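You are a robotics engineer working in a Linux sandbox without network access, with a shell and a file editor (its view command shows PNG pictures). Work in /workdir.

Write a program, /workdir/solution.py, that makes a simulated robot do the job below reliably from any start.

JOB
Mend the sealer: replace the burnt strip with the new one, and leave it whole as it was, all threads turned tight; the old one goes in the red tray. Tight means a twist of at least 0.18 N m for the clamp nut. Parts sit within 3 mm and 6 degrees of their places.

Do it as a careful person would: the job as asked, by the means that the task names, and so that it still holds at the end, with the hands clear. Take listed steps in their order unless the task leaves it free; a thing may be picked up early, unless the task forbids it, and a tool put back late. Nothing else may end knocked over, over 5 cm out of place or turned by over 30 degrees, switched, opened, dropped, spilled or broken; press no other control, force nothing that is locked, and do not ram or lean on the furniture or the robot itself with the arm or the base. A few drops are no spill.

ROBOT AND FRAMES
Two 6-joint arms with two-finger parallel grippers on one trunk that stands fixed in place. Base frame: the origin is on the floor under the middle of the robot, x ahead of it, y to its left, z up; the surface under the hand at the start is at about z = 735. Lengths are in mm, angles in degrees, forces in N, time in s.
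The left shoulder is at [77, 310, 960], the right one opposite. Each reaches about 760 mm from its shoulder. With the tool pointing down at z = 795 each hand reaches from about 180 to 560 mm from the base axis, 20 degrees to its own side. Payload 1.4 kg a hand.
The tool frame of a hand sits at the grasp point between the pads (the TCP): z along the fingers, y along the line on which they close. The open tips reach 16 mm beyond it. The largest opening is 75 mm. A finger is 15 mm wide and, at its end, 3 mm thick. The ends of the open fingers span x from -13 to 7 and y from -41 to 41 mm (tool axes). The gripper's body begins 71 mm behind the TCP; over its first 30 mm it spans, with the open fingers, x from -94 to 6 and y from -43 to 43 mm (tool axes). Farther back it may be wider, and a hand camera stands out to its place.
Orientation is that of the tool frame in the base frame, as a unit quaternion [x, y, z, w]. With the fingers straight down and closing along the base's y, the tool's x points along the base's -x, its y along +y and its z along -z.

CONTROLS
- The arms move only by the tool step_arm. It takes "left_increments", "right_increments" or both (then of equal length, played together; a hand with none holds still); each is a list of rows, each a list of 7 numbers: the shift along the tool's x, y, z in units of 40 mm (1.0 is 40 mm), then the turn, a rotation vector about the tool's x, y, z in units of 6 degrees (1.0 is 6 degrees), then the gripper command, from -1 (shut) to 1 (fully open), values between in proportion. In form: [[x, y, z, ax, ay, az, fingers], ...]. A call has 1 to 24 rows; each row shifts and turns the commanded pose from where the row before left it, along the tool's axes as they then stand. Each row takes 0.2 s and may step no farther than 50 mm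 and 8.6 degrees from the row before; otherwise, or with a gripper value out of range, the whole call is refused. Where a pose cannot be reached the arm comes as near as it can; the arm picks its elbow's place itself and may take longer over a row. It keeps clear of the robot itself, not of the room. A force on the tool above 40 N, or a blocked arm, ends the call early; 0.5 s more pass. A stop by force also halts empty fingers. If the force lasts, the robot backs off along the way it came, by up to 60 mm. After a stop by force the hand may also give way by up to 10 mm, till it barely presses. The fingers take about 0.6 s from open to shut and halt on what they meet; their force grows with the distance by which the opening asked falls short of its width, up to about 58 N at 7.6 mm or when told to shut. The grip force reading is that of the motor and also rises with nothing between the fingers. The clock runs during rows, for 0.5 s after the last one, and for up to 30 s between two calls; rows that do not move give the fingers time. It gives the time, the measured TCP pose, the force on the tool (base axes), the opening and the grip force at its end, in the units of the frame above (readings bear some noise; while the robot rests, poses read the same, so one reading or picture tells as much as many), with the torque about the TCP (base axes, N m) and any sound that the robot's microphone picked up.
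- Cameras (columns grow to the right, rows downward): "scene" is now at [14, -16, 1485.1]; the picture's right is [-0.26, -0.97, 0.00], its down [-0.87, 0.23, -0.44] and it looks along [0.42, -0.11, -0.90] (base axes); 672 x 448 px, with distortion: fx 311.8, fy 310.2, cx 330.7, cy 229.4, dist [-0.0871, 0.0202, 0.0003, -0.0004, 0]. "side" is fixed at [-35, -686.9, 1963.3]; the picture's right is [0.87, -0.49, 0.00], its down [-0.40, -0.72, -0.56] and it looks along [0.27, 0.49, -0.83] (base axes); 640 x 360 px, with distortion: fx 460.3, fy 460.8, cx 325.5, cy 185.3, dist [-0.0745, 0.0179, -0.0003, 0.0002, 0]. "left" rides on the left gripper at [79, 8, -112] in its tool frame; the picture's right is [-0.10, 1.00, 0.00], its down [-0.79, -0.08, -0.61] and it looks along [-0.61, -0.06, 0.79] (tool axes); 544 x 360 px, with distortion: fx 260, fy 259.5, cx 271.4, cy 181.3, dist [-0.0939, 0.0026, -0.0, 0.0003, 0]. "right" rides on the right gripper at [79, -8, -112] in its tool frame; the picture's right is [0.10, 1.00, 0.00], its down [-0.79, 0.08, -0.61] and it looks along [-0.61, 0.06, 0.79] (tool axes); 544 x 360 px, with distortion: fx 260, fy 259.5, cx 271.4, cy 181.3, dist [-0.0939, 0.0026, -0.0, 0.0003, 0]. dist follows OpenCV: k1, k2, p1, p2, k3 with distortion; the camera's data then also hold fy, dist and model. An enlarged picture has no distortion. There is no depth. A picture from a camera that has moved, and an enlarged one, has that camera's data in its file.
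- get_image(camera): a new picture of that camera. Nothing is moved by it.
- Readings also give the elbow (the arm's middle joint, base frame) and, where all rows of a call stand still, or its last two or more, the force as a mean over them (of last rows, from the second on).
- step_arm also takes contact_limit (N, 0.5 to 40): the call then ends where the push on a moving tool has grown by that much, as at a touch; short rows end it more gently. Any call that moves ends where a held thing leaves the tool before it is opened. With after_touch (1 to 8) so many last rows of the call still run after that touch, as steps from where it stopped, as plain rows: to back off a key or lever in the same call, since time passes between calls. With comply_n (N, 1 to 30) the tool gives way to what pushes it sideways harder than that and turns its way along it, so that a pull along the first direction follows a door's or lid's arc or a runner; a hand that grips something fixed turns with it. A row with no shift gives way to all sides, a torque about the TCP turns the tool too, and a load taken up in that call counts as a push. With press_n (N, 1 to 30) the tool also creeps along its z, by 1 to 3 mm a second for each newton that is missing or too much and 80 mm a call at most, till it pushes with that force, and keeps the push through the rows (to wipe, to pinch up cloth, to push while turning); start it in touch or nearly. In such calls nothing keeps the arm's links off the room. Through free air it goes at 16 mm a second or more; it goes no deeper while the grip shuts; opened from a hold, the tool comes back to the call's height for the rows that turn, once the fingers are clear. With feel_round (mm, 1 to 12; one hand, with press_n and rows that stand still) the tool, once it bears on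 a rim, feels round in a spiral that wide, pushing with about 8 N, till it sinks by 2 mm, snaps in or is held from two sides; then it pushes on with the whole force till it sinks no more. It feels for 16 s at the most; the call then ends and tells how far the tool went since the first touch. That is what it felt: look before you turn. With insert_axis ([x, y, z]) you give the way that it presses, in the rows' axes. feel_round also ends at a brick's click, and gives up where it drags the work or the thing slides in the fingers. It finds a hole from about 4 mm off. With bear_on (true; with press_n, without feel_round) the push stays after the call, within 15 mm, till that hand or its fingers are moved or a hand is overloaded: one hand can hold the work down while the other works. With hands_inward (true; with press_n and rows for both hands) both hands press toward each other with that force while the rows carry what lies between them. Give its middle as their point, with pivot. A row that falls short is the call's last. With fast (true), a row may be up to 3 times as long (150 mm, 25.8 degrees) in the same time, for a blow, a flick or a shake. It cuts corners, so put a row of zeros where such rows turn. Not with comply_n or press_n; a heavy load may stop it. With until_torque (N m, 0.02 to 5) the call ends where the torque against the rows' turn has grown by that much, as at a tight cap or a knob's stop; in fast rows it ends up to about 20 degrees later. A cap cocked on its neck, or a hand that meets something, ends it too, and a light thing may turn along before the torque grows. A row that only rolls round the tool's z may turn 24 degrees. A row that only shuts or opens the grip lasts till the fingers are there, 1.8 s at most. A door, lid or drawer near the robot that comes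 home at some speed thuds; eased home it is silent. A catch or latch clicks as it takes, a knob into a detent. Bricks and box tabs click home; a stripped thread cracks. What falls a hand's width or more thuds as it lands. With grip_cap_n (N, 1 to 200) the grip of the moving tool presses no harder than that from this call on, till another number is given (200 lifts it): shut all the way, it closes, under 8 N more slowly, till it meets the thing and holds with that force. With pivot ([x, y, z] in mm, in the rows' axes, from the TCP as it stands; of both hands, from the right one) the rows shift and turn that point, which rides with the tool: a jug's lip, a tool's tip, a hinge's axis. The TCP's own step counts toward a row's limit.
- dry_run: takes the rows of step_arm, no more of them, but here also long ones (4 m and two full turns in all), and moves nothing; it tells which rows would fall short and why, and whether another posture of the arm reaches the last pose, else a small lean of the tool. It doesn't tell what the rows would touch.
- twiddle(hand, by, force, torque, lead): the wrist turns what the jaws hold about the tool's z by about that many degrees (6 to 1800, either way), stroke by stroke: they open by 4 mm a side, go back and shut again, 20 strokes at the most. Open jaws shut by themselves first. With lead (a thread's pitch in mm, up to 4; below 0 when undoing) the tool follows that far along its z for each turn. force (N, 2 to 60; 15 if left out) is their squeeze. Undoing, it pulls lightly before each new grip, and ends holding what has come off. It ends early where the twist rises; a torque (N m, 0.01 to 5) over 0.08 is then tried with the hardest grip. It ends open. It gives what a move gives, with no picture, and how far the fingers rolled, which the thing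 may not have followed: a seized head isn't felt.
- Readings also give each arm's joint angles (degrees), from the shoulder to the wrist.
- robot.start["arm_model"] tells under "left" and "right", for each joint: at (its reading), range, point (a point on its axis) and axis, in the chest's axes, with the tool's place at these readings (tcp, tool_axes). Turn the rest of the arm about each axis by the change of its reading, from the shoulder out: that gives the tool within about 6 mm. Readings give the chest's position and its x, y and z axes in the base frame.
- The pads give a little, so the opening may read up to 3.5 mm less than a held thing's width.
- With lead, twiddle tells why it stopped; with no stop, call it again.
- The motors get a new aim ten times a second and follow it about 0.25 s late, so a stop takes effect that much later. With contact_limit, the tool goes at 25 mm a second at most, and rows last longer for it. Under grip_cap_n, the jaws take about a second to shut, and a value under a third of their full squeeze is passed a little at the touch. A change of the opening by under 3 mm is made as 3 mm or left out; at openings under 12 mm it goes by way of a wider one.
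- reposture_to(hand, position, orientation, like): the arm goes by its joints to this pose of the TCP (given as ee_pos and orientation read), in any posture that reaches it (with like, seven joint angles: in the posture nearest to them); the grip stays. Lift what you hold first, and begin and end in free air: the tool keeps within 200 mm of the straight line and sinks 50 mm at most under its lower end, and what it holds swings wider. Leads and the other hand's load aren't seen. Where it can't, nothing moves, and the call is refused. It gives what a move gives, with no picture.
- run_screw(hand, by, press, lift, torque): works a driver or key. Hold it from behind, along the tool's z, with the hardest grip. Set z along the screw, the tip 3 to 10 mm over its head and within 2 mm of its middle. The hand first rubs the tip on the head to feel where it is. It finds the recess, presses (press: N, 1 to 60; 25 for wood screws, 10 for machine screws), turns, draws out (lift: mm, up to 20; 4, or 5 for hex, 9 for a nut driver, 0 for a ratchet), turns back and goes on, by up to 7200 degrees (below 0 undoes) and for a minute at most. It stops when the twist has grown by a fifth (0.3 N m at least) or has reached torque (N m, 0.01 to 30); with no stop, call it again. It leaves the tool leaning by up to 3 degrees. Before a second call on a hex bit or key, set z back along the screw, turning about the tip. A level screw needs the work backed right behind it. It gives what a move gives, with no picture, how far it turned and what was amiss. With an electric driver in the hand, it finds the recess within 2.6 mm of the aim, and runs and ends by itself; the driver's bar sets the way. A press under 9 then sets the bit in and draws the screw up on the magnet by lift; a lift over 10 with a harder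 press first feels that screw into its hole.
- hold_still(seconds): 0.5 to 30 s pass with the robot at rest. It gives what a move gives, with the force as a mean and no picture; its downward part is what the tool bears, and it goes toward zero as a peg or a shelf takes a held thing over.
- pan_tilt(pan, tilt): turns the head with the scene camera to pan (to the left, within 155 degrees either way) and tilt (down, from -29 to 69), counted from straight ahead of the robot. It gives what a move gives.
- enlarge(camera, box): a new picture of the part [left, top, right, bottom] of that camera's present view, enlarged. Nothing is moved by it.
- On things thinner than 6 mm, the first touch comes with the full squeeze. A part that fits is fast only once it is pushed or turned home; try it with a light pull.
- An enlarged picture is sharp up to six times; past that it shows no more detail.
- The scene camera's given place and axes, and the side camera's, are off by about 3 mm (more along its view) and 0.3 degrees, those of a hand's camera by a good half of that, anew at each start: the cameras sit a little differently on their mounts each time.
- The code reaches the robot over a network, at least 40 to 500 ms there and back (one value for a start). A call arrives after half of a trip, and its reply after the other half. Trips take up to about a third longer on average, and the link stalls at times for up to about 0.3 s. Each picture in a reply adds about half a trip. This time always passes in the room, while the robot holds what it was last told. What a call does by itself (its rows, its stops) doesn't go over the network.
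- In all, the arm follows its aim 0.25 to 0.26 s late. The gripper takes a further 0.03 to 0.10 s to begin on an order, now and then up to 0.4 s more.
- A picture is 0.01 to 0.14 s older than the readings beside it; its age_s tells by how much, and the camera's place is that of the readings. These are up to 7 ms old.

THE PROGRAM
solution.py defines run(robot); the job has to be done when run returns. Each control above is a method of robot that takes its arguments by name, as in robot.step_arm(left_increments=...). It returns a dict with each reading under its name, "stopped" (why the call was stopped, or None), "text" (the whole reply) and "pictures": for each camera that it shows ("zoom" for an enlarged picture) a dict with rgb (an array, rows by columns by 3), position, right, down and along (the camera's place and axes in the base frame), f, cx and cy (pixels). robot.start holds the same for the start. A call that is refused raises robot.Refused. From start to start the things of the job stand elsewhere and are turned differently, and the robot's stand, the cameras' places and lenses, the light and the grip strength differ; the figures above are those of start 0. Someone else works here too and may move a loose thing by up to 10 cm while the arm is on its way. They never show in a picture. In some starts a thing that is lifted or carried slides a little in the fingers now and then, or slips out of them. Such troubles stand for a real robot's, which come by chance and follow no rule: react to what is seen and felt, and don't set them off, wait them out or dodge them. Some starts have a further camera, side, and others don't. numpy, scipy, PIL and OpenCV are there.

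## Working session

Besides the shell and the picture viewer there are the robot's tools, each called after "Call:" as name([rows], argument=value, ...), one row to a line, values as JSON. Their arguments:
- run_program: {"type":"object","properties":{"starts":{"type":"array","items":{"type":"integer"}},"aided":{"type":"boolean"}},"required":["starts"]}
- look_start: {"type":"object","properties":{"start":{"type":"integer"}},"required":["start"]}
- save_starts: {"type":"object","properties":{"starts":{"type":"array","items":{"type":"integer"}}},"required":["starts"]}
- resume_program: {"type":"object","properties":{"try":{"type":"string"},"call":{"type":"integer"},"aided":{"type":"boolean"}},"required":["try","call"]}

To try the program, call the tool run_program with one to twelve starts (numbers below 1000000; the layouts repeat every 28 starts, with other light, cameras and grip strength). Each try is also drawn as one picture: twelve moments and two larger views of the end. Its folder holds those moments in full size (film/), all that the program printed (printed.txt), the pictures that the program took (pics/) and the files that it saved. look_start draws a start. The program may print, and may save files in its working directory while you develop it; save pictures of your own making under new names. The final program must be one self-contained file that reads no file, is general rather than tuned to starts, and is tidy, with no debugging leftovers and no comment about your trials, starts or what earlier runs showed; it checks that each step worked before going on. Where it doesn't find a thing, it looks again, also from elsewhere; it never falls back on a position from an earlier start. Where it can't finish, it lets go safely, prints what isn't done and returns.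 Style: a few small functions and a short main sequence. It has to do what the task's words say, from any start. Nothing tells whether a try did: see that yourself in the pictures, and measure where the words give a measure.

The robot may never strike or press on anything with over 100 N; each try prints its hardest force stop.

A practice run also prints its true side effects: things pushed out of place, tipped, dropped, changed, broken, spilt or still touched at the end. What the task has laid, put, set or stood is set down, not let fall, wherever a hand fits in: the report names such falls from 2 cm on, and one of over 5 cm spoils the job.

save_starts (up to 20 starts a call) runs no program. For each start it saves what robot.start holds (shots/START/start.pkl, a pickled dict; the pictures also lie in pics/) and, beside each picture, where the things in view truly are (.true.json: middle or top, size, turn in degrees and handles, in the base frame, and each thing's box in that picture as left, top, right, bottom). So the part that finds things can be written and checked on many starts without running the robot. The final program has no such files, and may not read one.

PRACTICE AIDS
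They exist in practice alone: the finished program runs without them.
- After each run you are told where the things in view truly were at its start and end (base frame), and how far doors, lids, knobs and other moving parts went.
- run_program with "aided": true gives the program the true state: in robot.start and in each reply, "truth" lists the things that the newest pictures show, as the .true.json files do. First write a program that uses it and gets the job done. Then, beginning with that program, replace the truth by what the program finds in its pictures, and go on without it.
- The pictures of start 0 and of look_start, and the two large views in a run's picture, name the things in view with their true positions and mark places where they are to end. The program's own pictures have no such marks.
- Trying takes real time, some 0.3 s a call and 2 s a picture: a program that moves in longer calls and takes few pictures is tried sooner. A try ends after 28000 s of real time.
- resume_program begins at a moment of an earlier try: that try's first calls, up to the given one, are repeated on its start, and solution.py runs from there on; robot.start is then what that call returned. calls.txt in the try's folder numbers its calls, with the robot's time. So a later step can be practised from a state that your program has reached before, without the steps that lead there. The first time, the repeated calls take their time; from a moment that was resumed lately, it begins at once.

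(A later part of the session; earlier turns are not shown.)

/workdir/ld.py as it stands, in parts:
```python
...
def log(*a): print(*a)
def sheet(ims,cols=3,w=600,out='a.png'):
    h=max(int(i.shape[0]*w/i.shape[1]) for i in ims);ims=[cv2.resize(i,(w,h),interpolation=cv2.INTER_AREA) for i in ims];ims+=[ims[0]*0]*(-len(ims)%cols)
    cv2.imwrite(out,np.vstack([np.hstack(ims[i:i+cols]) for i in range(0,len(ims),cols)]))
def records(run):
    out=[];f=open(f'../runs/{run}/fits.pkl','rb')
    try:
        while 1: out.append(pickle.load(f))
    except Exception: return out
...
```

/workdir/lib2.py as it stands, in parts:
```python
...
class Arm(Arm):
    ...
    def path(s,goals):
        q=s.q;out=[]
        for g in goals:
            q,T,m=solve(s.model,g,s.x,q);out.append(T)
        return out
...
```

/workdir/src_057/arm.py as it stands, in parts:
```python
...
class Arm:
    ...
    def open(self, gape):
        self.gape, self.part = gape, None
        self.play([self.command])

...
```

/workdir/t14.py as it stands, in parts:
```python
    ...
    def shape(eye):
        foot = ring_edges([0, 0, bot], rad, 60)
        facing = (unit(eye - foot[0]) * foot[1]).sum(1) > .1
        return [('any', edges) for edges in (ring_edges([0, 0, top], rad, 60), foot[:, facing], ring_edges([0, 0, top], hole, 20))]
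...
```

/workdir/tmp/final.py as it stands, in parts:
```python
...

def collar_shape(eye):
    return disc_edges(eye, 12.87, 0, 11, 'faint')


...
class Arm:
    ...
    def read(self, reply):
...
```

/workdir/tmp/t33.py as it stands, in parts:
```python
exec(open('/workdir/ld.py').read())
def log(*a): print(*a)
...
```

View /workdir/tmp/a.png

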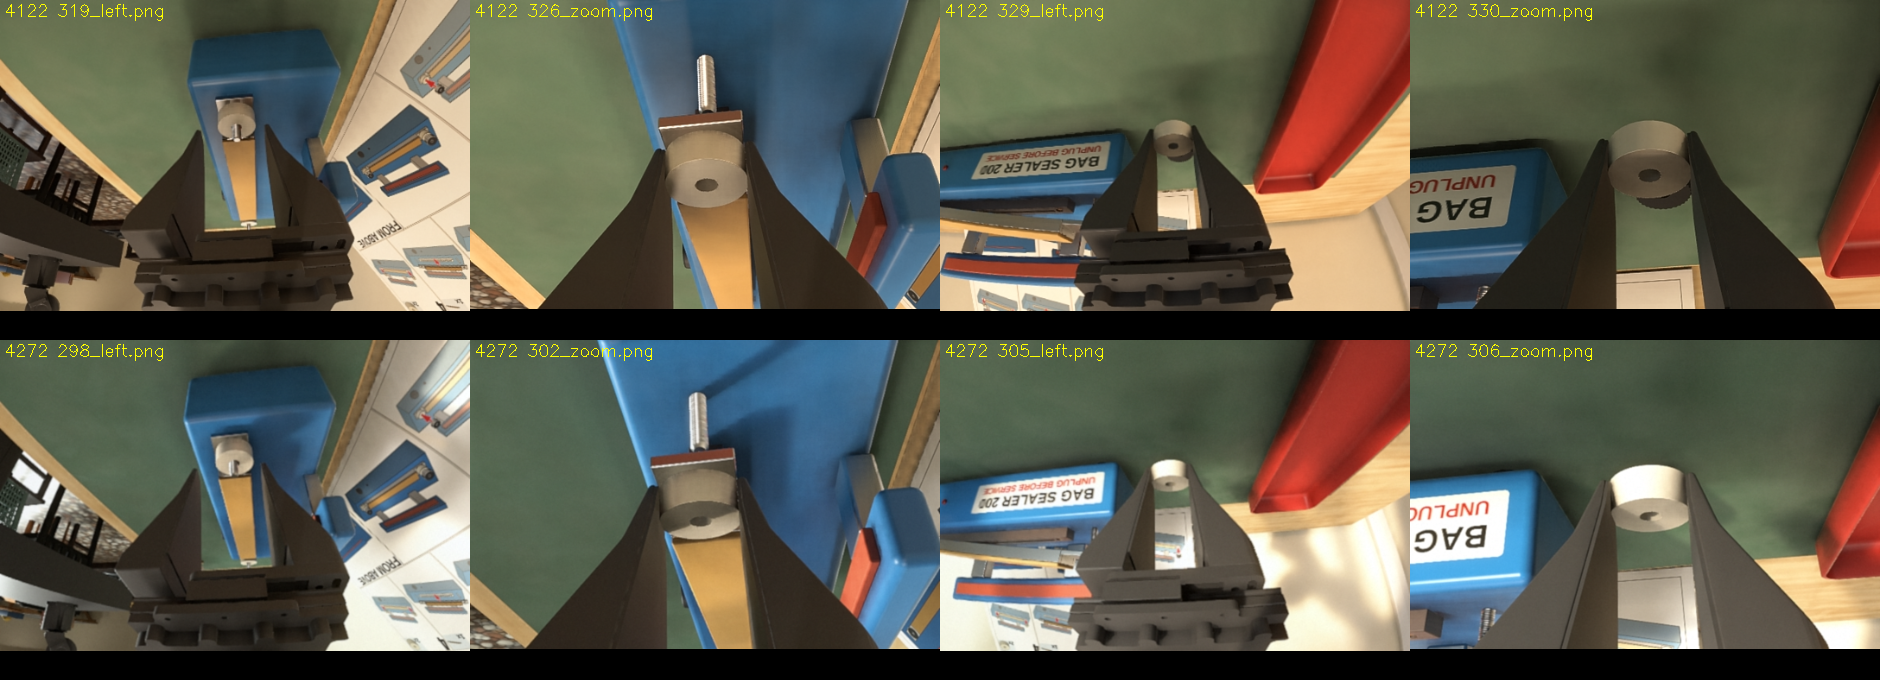

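```bash
cd /workdir && python3 - <<'E'
import cv2,numpy as np,glob,os
rows=[]
for s,ns in ((4122,(329,337,341,344)),(4272,(305,313,318,320))):
    ims=[]
    for n in ns:
        f=glob.glob(f'runs/058_start{s}/pics/{n}_*.png')[0]
        im=cv2.imread(f);k=min(470/im.shape[1],340/im.shape[0]);im=cv2.resize(im,None,fx=k,fy=k)
        c=np.zeros((320,470,3),np.uint8);c[:im.shape[0],:im.shape[1]]=im[:320,:470];cv2.putText(c,f'{s} '+os.path.basename(f),(4,16),0,.55,(0,255,255),1);ims.append(c)
    rows.append(np.hstack(ims))
ims=[]
for s,n in ((4122,329),(4122,337),(4272,305),(4272,313)):
    im=cv2.imread(glob.glob(f'runs/058_start{s}/pics/{n}_*.png')[0])[130:360,0:235]
    ims.append(cv2.resize(im,None,fx=2,fy=2,interpolation=cv2.INTER_CUBIC))
rows.append(np.hstack(ims))
cv2.imwrite('tmp/a.png',np.vstack(rows))
E
grep -n "log\b\|log(" src/work.py | head -50
```

```text
63:    log('   strokes', arm.side, run[0], run[-1])
73:    log('   nut', gap(hand, arm.hand())[:3], truly(nut, hand @ inv(nut.grip)))
102:    log('   pull', gap(arm.hand(), start)[:3], arm.force, arm.opening)
114:    log('   down', gap(part.pose, place), arm.force)
140:    log('   top', arm.side, round(yaw_of(post)), round(merit(arm, post)))
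172:    log('   tip at', gap(hand, bench.sealer)[:3], round(yaw_of(hand)), hand[:3, 2])
177:    log('   tipped', gap(arm.hand(), hand), arm.force)
196:    log('TURN', arm.side, gap(strip.pose, bench.sealer)[:2], round(yaw_of(strip.pose)), roll_of(strip.pose), bool(route), strip.grip[0, 3], untwist(strip.slant)[3:5])
210:    log('   holes', (holes - arm.part.holes(np.eye(4))).ravel(), arm.force)
226:        log('ALIGNED', part.name, k, gap(arm.hand() @ arm.hold, place))
234:            log('INSERTED', part.name, _)
245:    log('   wiggle', radius)
258:        log('   stroke', round(start - yaw()), round(turns, 1), bool(stopped), arm.moment, arm.force, arm.opening)
261:            log('   twist', arm.moment, arm.force)
321:    log('MOVE', part.name, where, arm.side, gap(part.pose, bench.sealer)[:2], round(yaw_of(part.pose)), roll_of(part.pose), gap(place, bench.sealer)[:2], round(yaw_of(place)), final, part.grip[0, 3], untwist(part.slant)[3:5])
340:            log('MISHAP', mishap)
380:        log('FAILED', trouble)
384:    log('END', len(steps))
```

View /workdir/tmp/a.png

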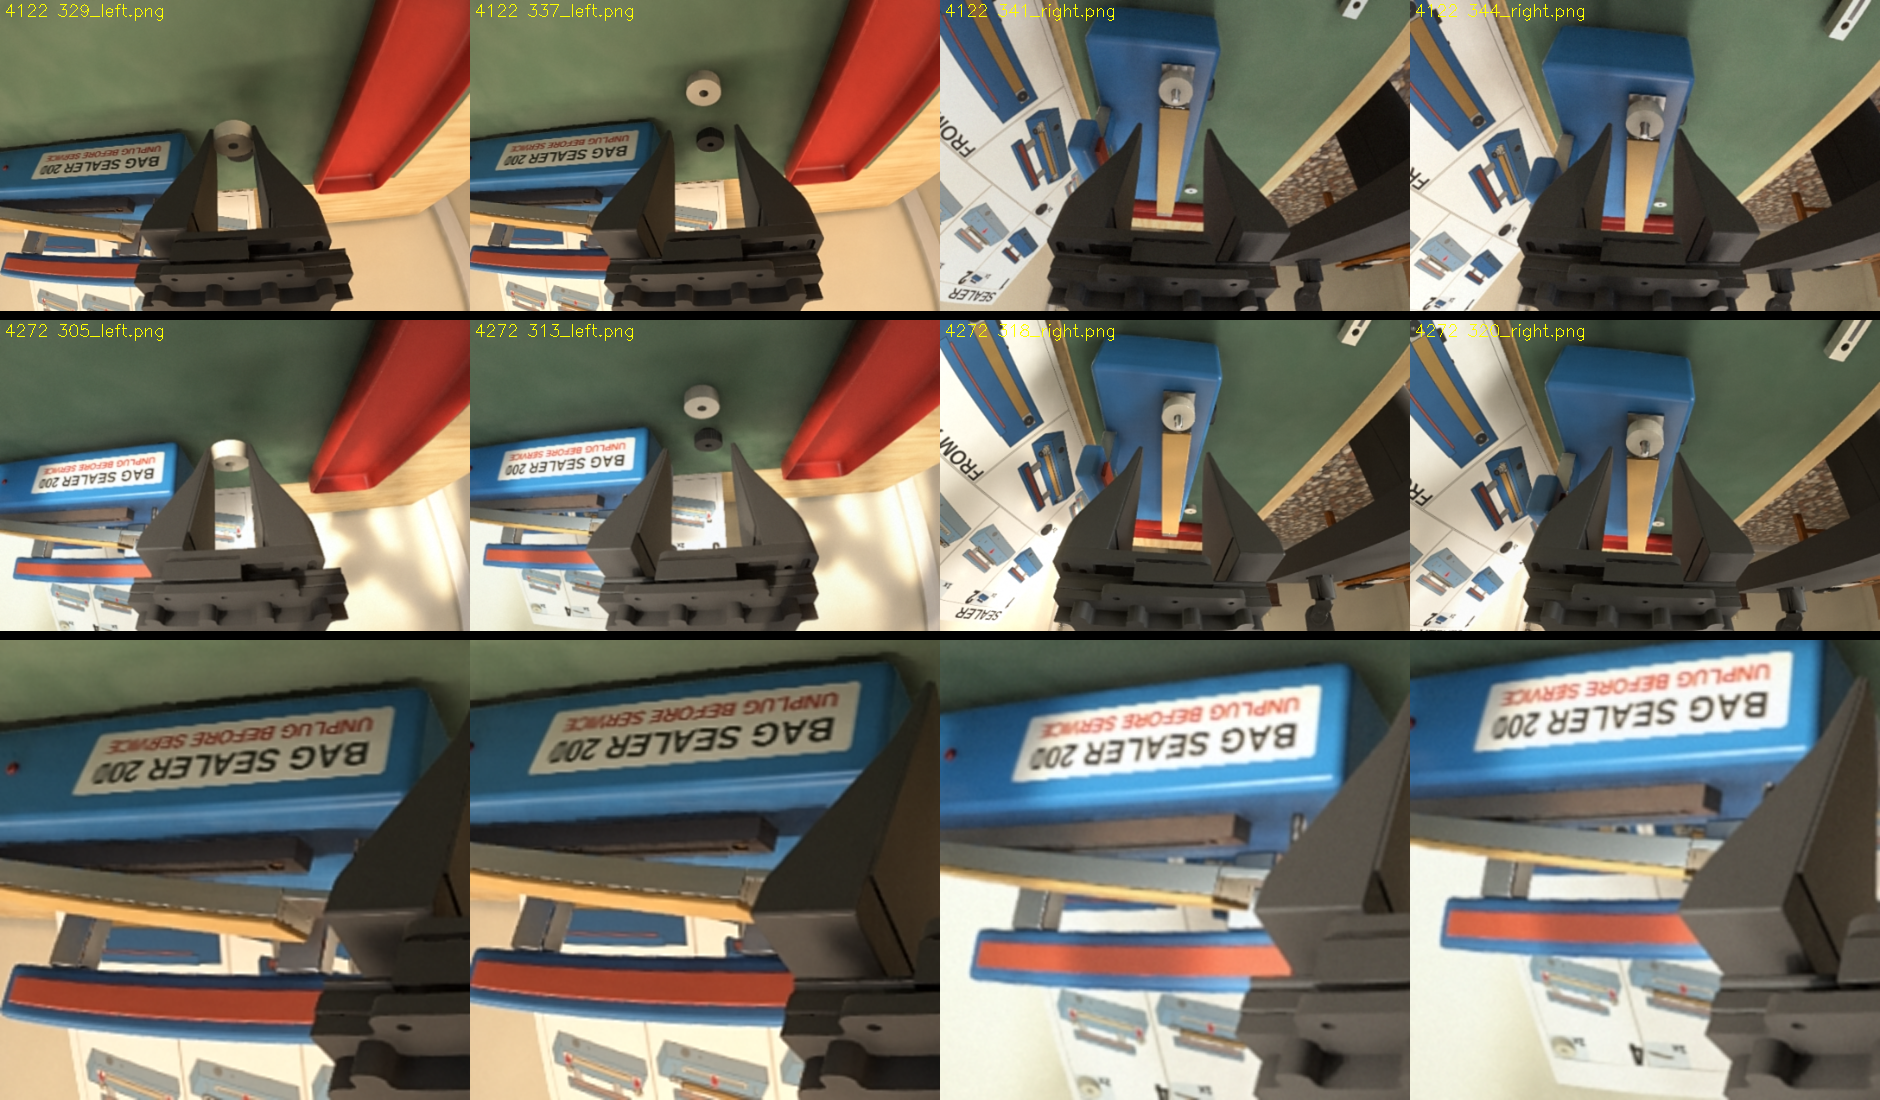

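```bash
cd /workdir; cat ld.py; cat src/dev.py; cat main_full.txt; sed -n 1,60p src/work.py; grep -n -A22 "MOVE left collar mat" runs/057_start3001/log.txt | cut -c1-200
```

```text
import os,sys,time
os.environ['OMP_NUM_THREADS']='1'
os.chdir('/workdir/tmp')
for _f in('geom','dev','vision','things','arm','bench','work'):
    if os.path.exists(f'../src/{_f}.py'): exec(compile(open(f'../src/{_f}.py').read(),f'../src/{_f}.py','exec'))
REC=None;DRAW=True
def log(*a): print(*a)
def sheet(ims,cols=3,w=600,out='a.png'):
    h=max(int(i.shape[0]*w/i.shape[1]) for i in ims);ims=[cv2.resize(i,(w,h),interpolation=cv2.INTER_AREA) for i in ims];ims+=[ims[0]*0]*(-len(ims)%cols)
    cv2.imwrite(out,np.vstack([np.hstack(ims[i:i+cols]) for i in range(0,len(ims),cols)]))
def records(run):
    out=[];f=open(f'../runs/{run}/fits.pkl','rb')
    try:
        while 1: out.append(pickle.load(f))
    except Exception: return out
def view_of(r):
    v=View(dict(r['picture'],rgb=cv2.imdecode(r['jpg'],1)),r['camera']);v.free=cv2.imdecode(r['free'],0).astype(np.float32);return v
def show(r):
    im=drawn(cv2.imdecode(r['jpg'],1),cv2.imdecode(r['free'],0),*r['dots']);cv2.putText(im,'%d %s %d/%d %.2f'%(r['n'],r['shape'][:-6],*r['score']),(8,36),0,1.2,(0,255,255) if r['good'] else (255,0,255),2);return im
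import pickle, json, os, time
np.set_printoptions(precision=2, suppress=True, linewidth=200)
LOG = open('log.txt', 'w'); REC = open('fits.pkl', 'wb'); DRAW = False; FITS = []
class Proxy:
    n = 0; last = {}; truth = []; pic = None; bench = None
    def __init__(s, robot): s.robot = robot; s.start = robot.start; s.Refused = robot.Refused; Proxy.last = robot.start; Proxy.start0 = {k: {c: dict(p, rgb=None) for c, p in v.items()} if k == 'pictures' else v for k, v in robot.start.items()}; Proxy.truth = robot.start.get('truth', [])
    def __getattr__(s, name):
        def call(**kw):
            r = getattr(s.robot, name)(**kw); Proxy.n += 1
            if 'clock' in r: Proxy.last = r
            if r.get('pictures') and 'truth' in r: Proxy.truth = r['truth']
            if any(w in r['text'] for w in ('thud', 'click', 'crack', 'sound')): log('SOUND', [l for l in r['text'].split('\n') if any(w in l for w in ('thud', 'click', 'crack', 'sound'))])
            return r
        return call
def log(*a): print('[%d %.0f]' % (Proxy.n, Proxy.last.get('clock', 0)), *a, file=LOG, flush=True)
def true_S():
    S = Proxy.bench and Proxy.bench.sealer
    return None if S is None else at(round((S[0, 3] + 5) / 50) * 50 - 5, round(S[1, 3] / 50) * 50, 804)
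def truly(part, seen):
    """seen - true, in the sealer's frame"""
    S = true_S(); key = part.name.split()[-1] if 'strip' not in part.name else part.name
    ts = [t for t in Proxy.truth if 'centre' in t and t['name'].endswith(key)]
    if not ts or S is None: return ''
    seen = S @ inv(Proxy.bench.sealer) @ seen; c = apply(seen, [0, 0, part.size[2] / 2])
    t = min(ts, key=lambda t: norm(t['centre'] - c))
    return 'ERR %s yaw %.1f TRUE %s yaw %s tilt %s' % (c - t['centre'], 0 if part.round else (yaw_of(seen) - t['yaw'] + 90) % 180 - 90, t['centre'] - S[:3, 3] - [0, 0, part.size[2] / 2], t['yaw'], t['tilt'])
def save(tag, bench):
    arms = [dict({k: v for k, v in vars(a).items() if k not in ('robot', 'wide', 'part')}, part=a.part and a.part.name) for a in bench.arms]
    parts = {n: {k: v for k, v in vars(p).items() if k in ('pose', 'seated', 'upset', 'grip', 'slant')} for n, p in bench.parts.items()}
    pickle.dump((Proxy.n, bench.sealer, arms, parts, Proxy.start0), open('ck_%d.pkl' % Proxy.n, 'wb')); log('CHECKPOINT', tag, 'call', Proxy.n)
def restore(path, robot):
    n, S, arms, parts, start = pickle.load(open(path, 'rb')); Proxy.n = n; Proxy.start0 = start
    robot.start = dict(start, **robot.start); robot.start['pictures'] = {c: dict(p, rgb=np.zeros((360, 544, 3), np.uint8)) for c, p in start['pictures'].items()}; bench = Proxy.bench = Bench(robot); bench.sealer = S
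    for a, d in zip(bench.arms, arms): vars(a).update(d); a.part = a.part and bench.parts[a.part]
    if 'rests' in parts:
        T = parts.pop('rests')['pose']; bench.parts['left rest'].pose, bench.parts['right rest'].pose = T @ at(50), T @ at(-50)
    for n, d in parts.items(): vars(bench.parts[n]).update(d)
    return bench
def log_view(arm, picture, view, around): view.n = Proxy.n; view.side = arm.side if arm else 'scene'; view.held = bool(arm and arm.part); view.hand = arm and arm.hand(); view.opening = arm and arm.opening
DOTS = [None, None]
def log_dots(*a): DOTS[0] = a
def log_try(k, count, share, weakest, good):
    if DOTS[1] is None or good or (not DOTS[1][-1] and count > DOTS[1][1].sum()): DOTS[1] = (*DOTS[0], weakest, k, good)
def log_fit(view, guess, shape, doubt, pivot, placed, good):
    if DOTS[1] is None: log('   FIT', shape.__name__, 'out of view'); return
    pixels, matched, seen, x, weakest, k, _ = DOTS[1]; DOTS[1] = None; result = placed(x); log_fit2(view, pixels, matched, seen, weakest, guess, shape, doubt, pivot, result, good)
def log_fit2(view, pixels, matched, seen, weakest, guess, shape, doubt, pivot, result, good):
    n = getattr(view, 'n', Proxy.n)
    if not good or weakest < .25: log('   FIT', shape.__name__, 'good' if good else 'BAD', matched.sum(), seen.sum(), round(weakest, 2))
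    if REC:
        pickle.dump(dict(n=n, side=getattr(view, 'side', 'scene'), jpg=cv2.imencode('.jpg', view.rgb.astype(np.uint8), [1, 95, cv2.IMWRITE_JPEG_SAMPLING_FACTOR, cv2.IMWRITE_JPEG_SAMPLING_FACTOR_444])[1], free=cv2.imencode('.png', view.free.astype(np.uint8))[1], picture={k: v for k, v in view.picture.items() if k != 'rgb'}, camera=view.camera, hand=getattr(view, 'hand', None), held=getattr(view, 'held', False), opening=getattr(view, 'opening', 0),
            guess=guess, shape=shape.__name__, doubt=doubt, pivot=pivot, result=result, good=good, score=(matched.sum(), seen.sum(), weakest), truth=Proxy.truth, S=Proxy.bench and Proxy.bench.sealer, trueS=true_S(), dots=(pixels.astype(np.float32), matched, seen)), REC); REC.flush()
    if DRAW: FITS.append(drawn(view.rgb, view.free, pixels, matched, seen)); del FITS[:-24]
def drawn(rgb, free, pixels, matched, seen):
    im = cv2.resize(np.clip(255 * (rgb[..., ::-1] / 255.) ** .7 * (.7 + .3 * free[..., None]), 0, 255).astype(np.uint8), None, fx=2, fy=2, interpolation=cv2.INTER_CUBIC)
    for u, m, s in zip(pixels, matched, seen):
        cv2.circle(im, tuple(int((a + .5) * 32 - 8) for a in u), 28, (0, 255, 0) if m else (0, 0, 255) if s else (255, 255, 0), -1, cv2.LINE_AA, 4)
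    return im
real_run = run
def run(robot):
    try: real_run(Proxy(robot))
    except Exception:
        import traceback; log('CRASH', traceback.format_exc()); print('CRASH')

# ---------------------------------------------------------------- the work

GRIP, FIRM = 30, 200   # N, for carrying and for turning nuts
TIGHT = .3             # N m; well over what is asked, since the wrist's friction is read with it
THREAD = 6             # mm of stud that a nut runs down, at 1 mm a turn


def pick(bench, arm, part):
    """Takes a part, undoing it first if it is a nut on its stud, and lifts it."""
    bench.engage(arm)
    arm.gape = part.gape
    stations = [(HOVER, 0 if part.round else 25), (15, 0)]
    bench.travel(arm, part.hand(part.pose, *stations[0]))
    for station in stations:
        arm.settle(part.hand(part.pose, *station), 2)
        expected = part.pose
        if part.seated:
            bench.orient(arm)
        elif station is stations[0] or part.usual():
            bench.inspect(arm, part)
        else:
            bench.locate(arm, part)  # in a tight spot, little of it may show from so close
        if norm(gap(part.pose, expected)) > 15 or bench.ease(arm, part, part.pose) < -5:
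            raise Mishap(f'the {part.name} has been moved')
        if part.seated and part.threaded:
            unscrew(bench, arm, part)
            break
    else:
        arm.settle(part.hand(part.pose))
        grasp(arm, part)
    part.pose, part.seated = None, False
    if not lifts(arm, HOVER):
        raise Mishap(f'the {part.name} is stuck')
    arm.watch()


def grasp(arm, part):
    hold = part.held(part.pose)
    arm.squeeze(FIRM if part.threaded else GRIP)
    if abs(arm.opening - np.ptp(apply(hold, part.points)[:, 1])) > 4.2:
        part.pose = None
        raise Mishap(f'the fingers missed the {part.name}')
    arm.part, arm.hold = part, hold


def release(arm):
    part = arm.part
    arm.relax()
    arm.open(part.gape)
    arm.go(raised(arm.hand(), 30), pace=12)
    arm.go(arm.hand() @ at(-15 * (not part.round), 0, HOVER - 30), pace=12)


def strokes(bench, arm, nut):
    """The hand's pose on a nut by its yaw and the nut's height, and the yaws that a stroke spans."""
    hand = lambda yaw, height: nut.hand(bench.sealer @ nut.seat @ at(yaw=yaw), height)
    yaws = [yaw for yaw in range(-105, 106, 5) if bench.ease(arm, nut, bench.sealer @ nut.seat @ at(yaw=yaw)) > 3]
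    run = max(np.split(yaws, np.flatnonzero(np.diff(yaws) > 5) + 1), key=len)
    if len(run) < 7:
171:[238 465] MOVE left collar mat left [ -0.78 120.  ] -90 0 [-61.3  199.61] 0 True 0.0 [0. 0.]
172-[239 471]    settle 0 [-1.57  0.64 -2.58 -0.03  0.09 -0.18]
173-[240 471]    look [ 0.17  0.67 -0.25 -0.21 -0.25 -0.39] tip [  0.96 120.03  55.83] sd [0.19 0.25 0.28]
174-[241 473]    settle 1 [ 1.12  0.15 -1.11  0.12  0.05  0.46]
175-[242 473]    look [ 0.32  1.24  0.2   0.04 -0.01  0.17] tip [ -1.59 121.09  24.81] sd [0.17 0.22 0.25]
176-[243 475]    settle 1 [ 0.69  0.04 -0.34  0.1  -0.13  0.12]
177-[244 477]    squeeze 25.0
178-[245 479]    pull [-0.31 -0.32 41.59] [ 0.6 -0.4 -1.9] 25.0
179-[246 479]    hold [ 2.14  0.28  2.48  0.01 -0.73  0.01] 
180-[246 479] CHECKPOINT picked call 246
181-[248 484]    look [-1.13 -1.1  -0.9  -0.08  0.12 -0.06] tip [-65.73 195.9  -12.16] sd [0.7  0.73 0.76]
182-[249 484]    hold [1.57 0.33 2.95 0.11 0.05 0.01] 
183-[251 488]    down [-0.83 -0.37  2.72 -0.01  0.08 -0.09] [-5.2  1.1 10.6]
184-[256 493]    look [-0.57  0.15 -0.64 -0.09  0.04 -0.2 ] tip [-60.42 196.88  -7.89] sd [0.65 1.16 0.66]
185-[257 493]    found left collar [-62.44 198.47 -58.  ] 0 0 1 False 
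186-[257 493] CHECKPOINT moved left collar call 257
187-[257 493] MOVE right collar mat right [   0.78 -120.  ] 90 0 [ -58.7  -200.39] 0 True 0.0 [0. 0.]
188-[259 503]    settle 0 [ 1.56 -0.16 -2.25  0.12  0.26  0.16]
189-[260 503]    look [ 1.32 -1.29  0.47  0.17 -0.22  0.12] tip [   0.53 -121.13   56.21] sd [0.2  0.26 0.29]
190-[261 505]    settle 1 [-1.26 -0.24 -2.31 -0.06  0.33  0.01]
191-[262 505]    look [-0.21 -0.49  0.09  0.02 -0.03  0.06] tip [   1.83 -120.25   25.9 ] sd [0.18 0.22 0.26]
192-[263 507]    settle 1 [-0.56 -0.2  -0.44  0.07  0.06 -0.09]
193-[264 509]    squeeze 25.0
```

```bash
cd /workdir && grep -n "def watch" -A22 src/arm.py; cat > t40.py <<'E'
import glob,re,numpy as np
nums=lambda s:[float(x) for x in re.findall(r'-?\d+\.?\d*(?:e-?\d+)?',s)]
rows={}
for d in sorted(glob.glob('runs/046_*')+glob.glob('runs/049_*')+glob.glob('runs/057_*')):
    cur=None
    for l in open(d+'/log.txt'):
        b=l.split('] ',1)[-1].strip()
        if b.startswith('MOVE'):
            w=b.split();cur=(w[1]+' '+w[2] if w[1]!='cover' else 'cover', w[3] if w[1]!='cover' else w[2]);st={};
        elif cur and b.startswith('settle'): st['settle']=nums(b)[1:4]
        elif cur and b.startswith('pull'): st['pull']=nums(b)
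        elif cur and b.startswith('hold') and 'pull' in st:
            rows.setdefault(cur,[]).append((d[5:],st.get('settle',[0,0,0])[2],nums(b)[:6],st['pull']));cur=None
for k,v in rows.items():
    z=np.array([r[2][2] for r in v]);s=np.array([r[1] for r in v]);x=np.array([r[2][0] for r in v])
    print(k,len(v),'hold z %.1f +- %.1f [%.1f %.1f]'%(z.mean(),z.std(),z.min(),z.max()),'x %.1f +- %.1f'%(x.mean(),x.std()),'settle z %.1f +- %.1f'%(s.mean(),s.std()),'corr %.2f'%np.corrcoef(z,s)[0,1])
for k in (('left collar','mat'),('right collar','mat')):
    for r in sorted(rows[k],key=lambda r:-r[2][2])[:12]: print(k[0],r)
E
python3 t40.py
```

```text
234:    def watch(self):
235-        """Makes sure that the fingers still have their part, and measures how it sits in them."""
236-        part = self.part
237-        if self.opening < EMPTY:
238-            self.part = None
239-            raise Mishap(f'the {part.name} slipped out of the fingers')
240-        view = self.view(apply(self.hand() @ self.hold, part.points), masked=False)
241-        view.camera = CAMERA[self.side]
242-        for leeway in 1, 12:
243-            doubt = spread(1.5, 1, 1.5, 1, 1.5, 1) * leeway
244-            seen = fit(view, self.hold, part.shape, doubt, np.zeros(3), .2 * part.usual())[0]
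245-            if seen is not None:
246-                self.hold = seen
247-                log('   hold', untwist(seen @ part.grip), truly(part, self.hand() @ seen))
248-                return
249-        raise Mishap(f'the {part.name} does not sit well in the fingers')
250-
('right nut', 'mat') 36 hold z 0.6 +- 0.7 [-0.8 2.0] x -0.4 +- 0.6 settle z -0.0 +- 0.6 corr 0.52
('left nut', 'mat') 36 hold z 0.4 +- 1.2 [-3.1 4.2] x -0.2 +- 0.7 settle z -0.1 +- 1.2 corr 0.78
('left collar', 'mat') 36 hold z 1.0 +- 1.5 [-3.2 4.0] x 0.2 +- 0.9 settle z -0.1 +- 0.7 corr 0.46
('right collar', 'mat') 36 hold z 0.8 +- 1.0 [-1.1 3.4] x 0.3 +- 0.9 settle z -0.1 +- 0.6 corr 0.21
('cover', 'mat') 36 hold z 0.3 +- 1.0 [-2.2 2.1] x 1.0 +- 0.8 settle z -0.2 +- 0.7 corr 0.30
('burnt strip', 'tray') 52 hold z -1.0 +- 1.5 [-6.5 2.6] x 0.9 +- 1.2 settle z -0.2 +- 0.9 corr 0.06
('new strip', 'seat') 58 hold z -0.8 +- 1.4 [-4.1 1.6] x -0.1 +- 0.9 settle z 0.0 +- 0.7 corr 0.21
('cover', 'seat') 37 hold z 0.3 +- 0.9 [-1.9 2.7] x 0.1 +- 1.0 settle z -0.3 +- 1.0 corr 0.66
('right collar', 'seat') 35 hold z 0.4 +- 1.0 [-2.2 2.2] x -0.4 +- 1.2 settle z -0.2 +- 0.7 corr 0.56
('left collar', 'seat') 35 hold z 0.8 +- 0.8 [-1.4 2.5] x -1.3 +- 0.7 settle z -0.4 +- 0.6 corr 0.64
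('left nut', 'seat') 35 hold z 0.5 +- 1.0 [-1.0 3.2] x -0.8 +- 0.6 settle z -0.2 +- 0.7 corr 0.67
('right nut', 'seat') 34 hold z 0.6 +- 0.8 [-0.7 3.4] x -0.5 +- 0.8 settle z -0.1 +- 0.7 corr 0.80
left collar ('049_start2283', -0.58, [1.37, 1.23, 4.01, -0.01, -0.51, 0.02], [-0.88, 0.32, 41.87, -5.4, 1.9, -1.9, 25.0])
left collar ('057_start3366', 0.45, [1.48, 1.12, 3.5, -0.12, -0.48, 0.01], [0.17, -0.44, 36.66, 6.5, -2.6, -1.3, 25.2])
left collar ('046_start1613', 0.11, [0.09, 0.04, 2.89, -0.02, 0.03, 0.0], [-0.63, 0.18, 40.51, 0.2, 0.3, -1.7, 25.1])
left collar ('049_start2049', 0.9, [-0.2, -0.06, 2.87, 0.22, 0.59, -0.0], [-0.52, 0.3, 42.29, -3.4, 3.1, -2.1, 25.0])
left collar ('046_start1502', -0.48, [0.6, -1.25, 2.5, -0.19, -0.02, -0.01], [-0.27, 0.23, 40.33, 0.6, 0.0, -1.5, 24.8])
left collar ('057_start3205', 1.3, [1.26, -0.61, 2.5, 0.03, -1.11, -0.01], [1.85, -0.88, 46.31, -0.6, 1.0, -0.3, 25.3])
left collar ('057_start3001', -0.34, [2.14, 0.28, 2.48, 0.01, -0.73, 0.01], [-0.31, -0.32, 41.59, 0.6, -0.4, -1.9, 25.0])
left collar ('057_start3238', -0.59, [0.84, -0.12, 2.25, -0.19, -0.04, -0.0], [0.24, 0.31, 40.55, 0.0, 0.9, -1.9, 25.1])
left collar ('057_start3034', 0.02, [1.01, 0.66, 2.07, 0.05, 0.29, 0.01], [0.37, -0.48, 42.33, 5.4, -3.3, -1.9, 24.8])
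left collar ('046_start1301', 1.05, [1.4, -0.84, 2.03, -0.01, -0.8, -0.01], [0.08, 0.07, 40.45, -8.7, 3.7, -2.4, 25.1])
left collar ('049_start2629', 0.86, [-0.01, -0.97, 1.99, -0.31, -0.18, 0.0], [-0.76, 0.75, 41.09, -0.6, 0.4, -1.7, 25.0])
left collar ('057_start2226', 0.22, [-0.11, 0.33, 1.8, -0.06, -0.06, -0.0], [0.25, -0.13, 41.28, -3.5, 3.8, -2.4, 25.2])
right collar ('049_start2629', -0.61, [2.4, 1.21, 3.35, 0.18, -0.02, 0.03], [0.55, 0.32, 38.36, 0.6, -1.5, -1.7, 25.0])
right collar ('049_start2571', 2.13, [0.29, -1.42, 2.32, 0.32, 0.07, -0.0], [-2.37, -0.46, 40.17, 1.9, 0.1, -2.4, 25.0])
right collar ('057_start3147', 0.12, [0.44, 0.32, 2.31, 0.6, -0.2, 0.0], [0.14, -0.23, 41.72, -1.4, 0.1, -1.8, 24.8])
right collar ('046_start1042', -0.4, [0.62, -1.62, 2.15, -0.0, -0.01, -0.01], [-0.26, -0.12, 41.18, -0.2, 0.1, -2.3, 24.8])
right collar ('046_start1184', -0.55, [0.19, -0.63, 2.13, 0.18, -0.27, -0.0], [-0.07, -0.17, 41.09, 0.7, 0.5, -2.3, 25.1])
right collar ('049_start2456', -0.53, [0.69, -0.25, 1.89, 0.08, -0.18, -0.0], [0.55, -0.01, 42.59, -0.9, -0.9, -2.7, 25.0])
right collar ('046_start1502', -0.27, [0.26, -0.59, 1.74, -0.01, -0.9, -0.0], [0.92, 0.13, 43.79, 1.2, -0.2, -0.9, 24.8])
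right collar ('049_start2399', -0.07, [1.19, 0.98, 1.64, -0.23, -5.46, 0.0], [-0.57, -0.47, 42.05, 0.0, -0.5, -1.8, 25.1])
right collar ('057_start3287', -0.62, [-0.52, 1.33, 1.54, 0.47, -0.34, -0.01], [-1.14, -0.25, 42.21, 0.0, -0.6, -2.2, 24.8])
right collar ('046_start1301', 0.77, [-0.44, 0.96, 1.36, 0.01, 0.17, -0.0], [-1.38, 0.25, 40.85, -4.4, -0.6, -2.1, 25.1])
right collar ('057_start3238', -0.44, [-0.32, 0.97, 1.33, 0.09, -0.44, -0.0], [0.2, -0.24, 43.81, -0.2, -0.3, -1.7, 25.1])
right collar ('049_start2168', -0.99, [0.75, -0.74, 1.28, 0.09, 0.13, -0.01], [-1.01, 0.01, 42.53, -0.1, -1.3, -1.8, 24.9])
```

```bash
cd /workdir && cat > t41.py <<'E'
exec(open('/workdir/ld.py').read())
import glob
ims=[]
for d in sorted(glob.glob('../runs/046_*')+glob.glob('../runs/049_*')+glob.glob('../runs/057_*')):
    R=[r for r in records(d[8:]) if r['shape']=='collar_shape' and r['held']]
    first={}
    for r in R: first.setdefault(r['side'],r)
    for side,r in first.items():
        z=r['result'][2,3]+4.5
        im=cv2.imdecode(r['jpg'],1);h,w=im.shape[:2];im=im[:int(h*.8),w//4:3*w//4].copy()
        im=cv2.resize(im,(150,160),interpolation=cv2.INTER_AREA)
        cv2.putText(im,'%s %s %.1f'%(d.split('start')[1],side[0],z),(2,12),0,.45,(0,255,255),1);ims.append((z,im))
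ims=[im for z,im in sorted(ims,key=lambda p:-p[0])][:36]
sheet(ims,12,150)
E
python3 t41.py
```

```text
(no output)
```

View /workdir/tmp/a.png

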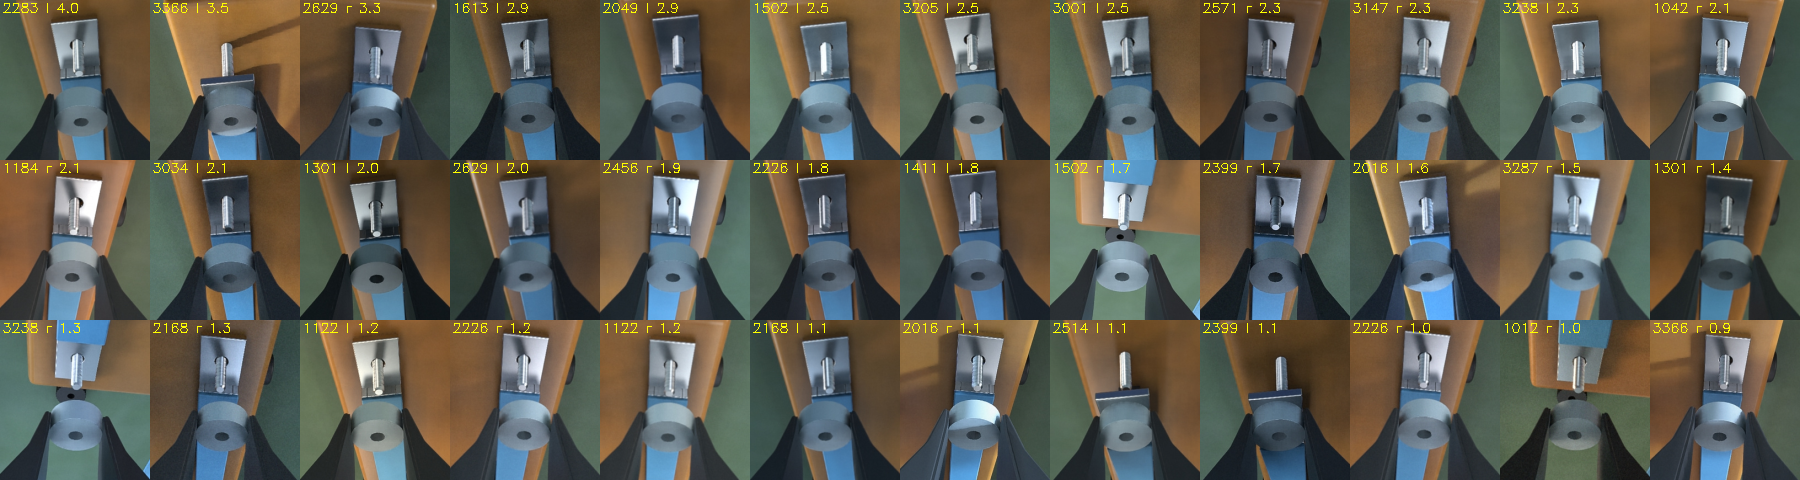

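```bash
cd /workdir && cat > t41.py <<'E'
exec(open('/workdir/ld.py').read())
import glob,re
ims=[]
for d in sorted(glob.glob('../runs/046_*')+glob.glob('../runs/049_*')+glob.glob('../runs/057_*')):
    s=int(d.split('start')[1])
    R=[r for r in records(d[8:]) if r['shape']=='collar_shape' and r['held'] and r['side']=='left']
    if not R: continue
    r=R[0]
    if r['trueS'][0,3]<490: continue
    t=open(d+'/log.txt').read();t=t[t.index('MOVE left collar mat'):];t=t[:t.index('CHECKPOINT')]
    L=t.split('\n')
    print(s,r['trueS'][:2,3],L[0].split(']')[1][:5],[l.split('] ',1)[1].strip()[:46] for l in L if 'settle' in l][-1],[l.split('] ',1)[1].strip() for l in L if 'squeeze' in l],'hold',r['result'][:3,3]+[0,0,4.5])
    im=cv2.imdecode(r['jpg'],1)[...,::-1];h,w=im.shape[:2];im=im[int(h*.1):int(h*.8),int(w*.3):int(w*.7)].copy()
    im=cv2.resize(im,(260,300),interpolation=cv2.INTER_CUBIC)
    cv2.putText(im,'%s %.1f'%(s,r['result'][2,3]+4.5),(2,14),0,.55,(0,255,255),1);ims.append(im)
sheet(ims,7,260)
E
python3 t41.py
```

```text
1042 [ 495. -100.]  -90  settle 1 [ 0.39  0.25  1.15 -0.1  -0.02 -0.07] ['squeeze 24.8'] hold [-0.52 -1.53  0.6 ]
1122 [495. -50.]  -90  settle 5 [ 0.31 -0.27  0.99 -0.2  -0.17 -0.01] ['squeeze 25.2'] hold [ 0.89 -0.34  1.25]
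1184 [495.   0.]  -90  settle 2 [-0.13 -0.25 -0.3  -0.14 -0.01 -0.08] ['squeeze 25.1'] hold [ 0.52 -0.02  0.59]
1301 [ 495. -100.]  -90  settle 3 [ 0.28 -0.36  1.05  0.   -0.05 -0.11] ['squeeze 25.1'] hold [ 1.46 -0.84  2.03]
2109 [495. -50.]  -90  settle 5 [ 0.92  0.31 -0.17  0.01 -0.14  0.07] ['squeeze 25.0'] hold [ 0.19 -0.02 -0.01]
2283 [495.   0.]  -90  settle 1 [ 0.7  -0.19 -0.58  0.09  0.11 -0.03] ['squeeze 25.1'] hold [1.41 1.23 4.01]
2340 [495. -50.]  -90  settle 3 [-0.43 -0.75 -0.15 -0.    0.06  0.07] ['squeeze 25.0'] hold [-1.82 -0.02 -0.16]
2399 [495.   0.]  -90  settle 4 [-0.48  0.32 -0.81  0.05  0.05 -0.06] ['squeeze 25.1'] hold [0.69 0.34 1.09]
2456 [495. -50.]  -90  settle 1 [-0.53 -0.36 -0.92  0.02  0.13 -0.02] ['squeeze 25.0'] hold [-0.34  1.09 -0.39]
2514 [495.   0.]  -90  settle 4 [-0.74 -0.2   0.7   0.09  0.13 -0.26] ['squeeze 24.7'] hold [ 0.89 -1.02  1.09]
2571 [495. -50.]  -90  settle 2 [-0.29 -0.3  -0.21 -0.09 -0.17  0.19] ['squeeze 24.8'] hold [ 0.15  2.21 -0.33]
2629 [495. -50.]  -90  settle 4 [-0.67 -0.39  0.86 -0.02  0.07  0.01] ['squeeze 25.0'] hold [ 0.01 -0.99  1.99]
3170 [ 495. -100.]  -90  settle 4 [ 0.58 -0.03 -0.93 -0.04 -0.07 -0.04] ['squeeze 24.8'] hold [ 0.84 -0.37 -0.24]
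3205 [ 495. -100.]  -90  settle 1 [ 0.7  -0.27  1.3  -0.08 -0.17  0.01] ['squeeze 25.3'] hold [ 1.35 -0.6   2.5 ]
3366 [ 495. -100.]  -90  settle 1 [ 0.17 -0.51  0.45 -0.03  0.06 -0.07] ['squeeze 25.2'] hold [1.52 1.11 3.5 ]
```

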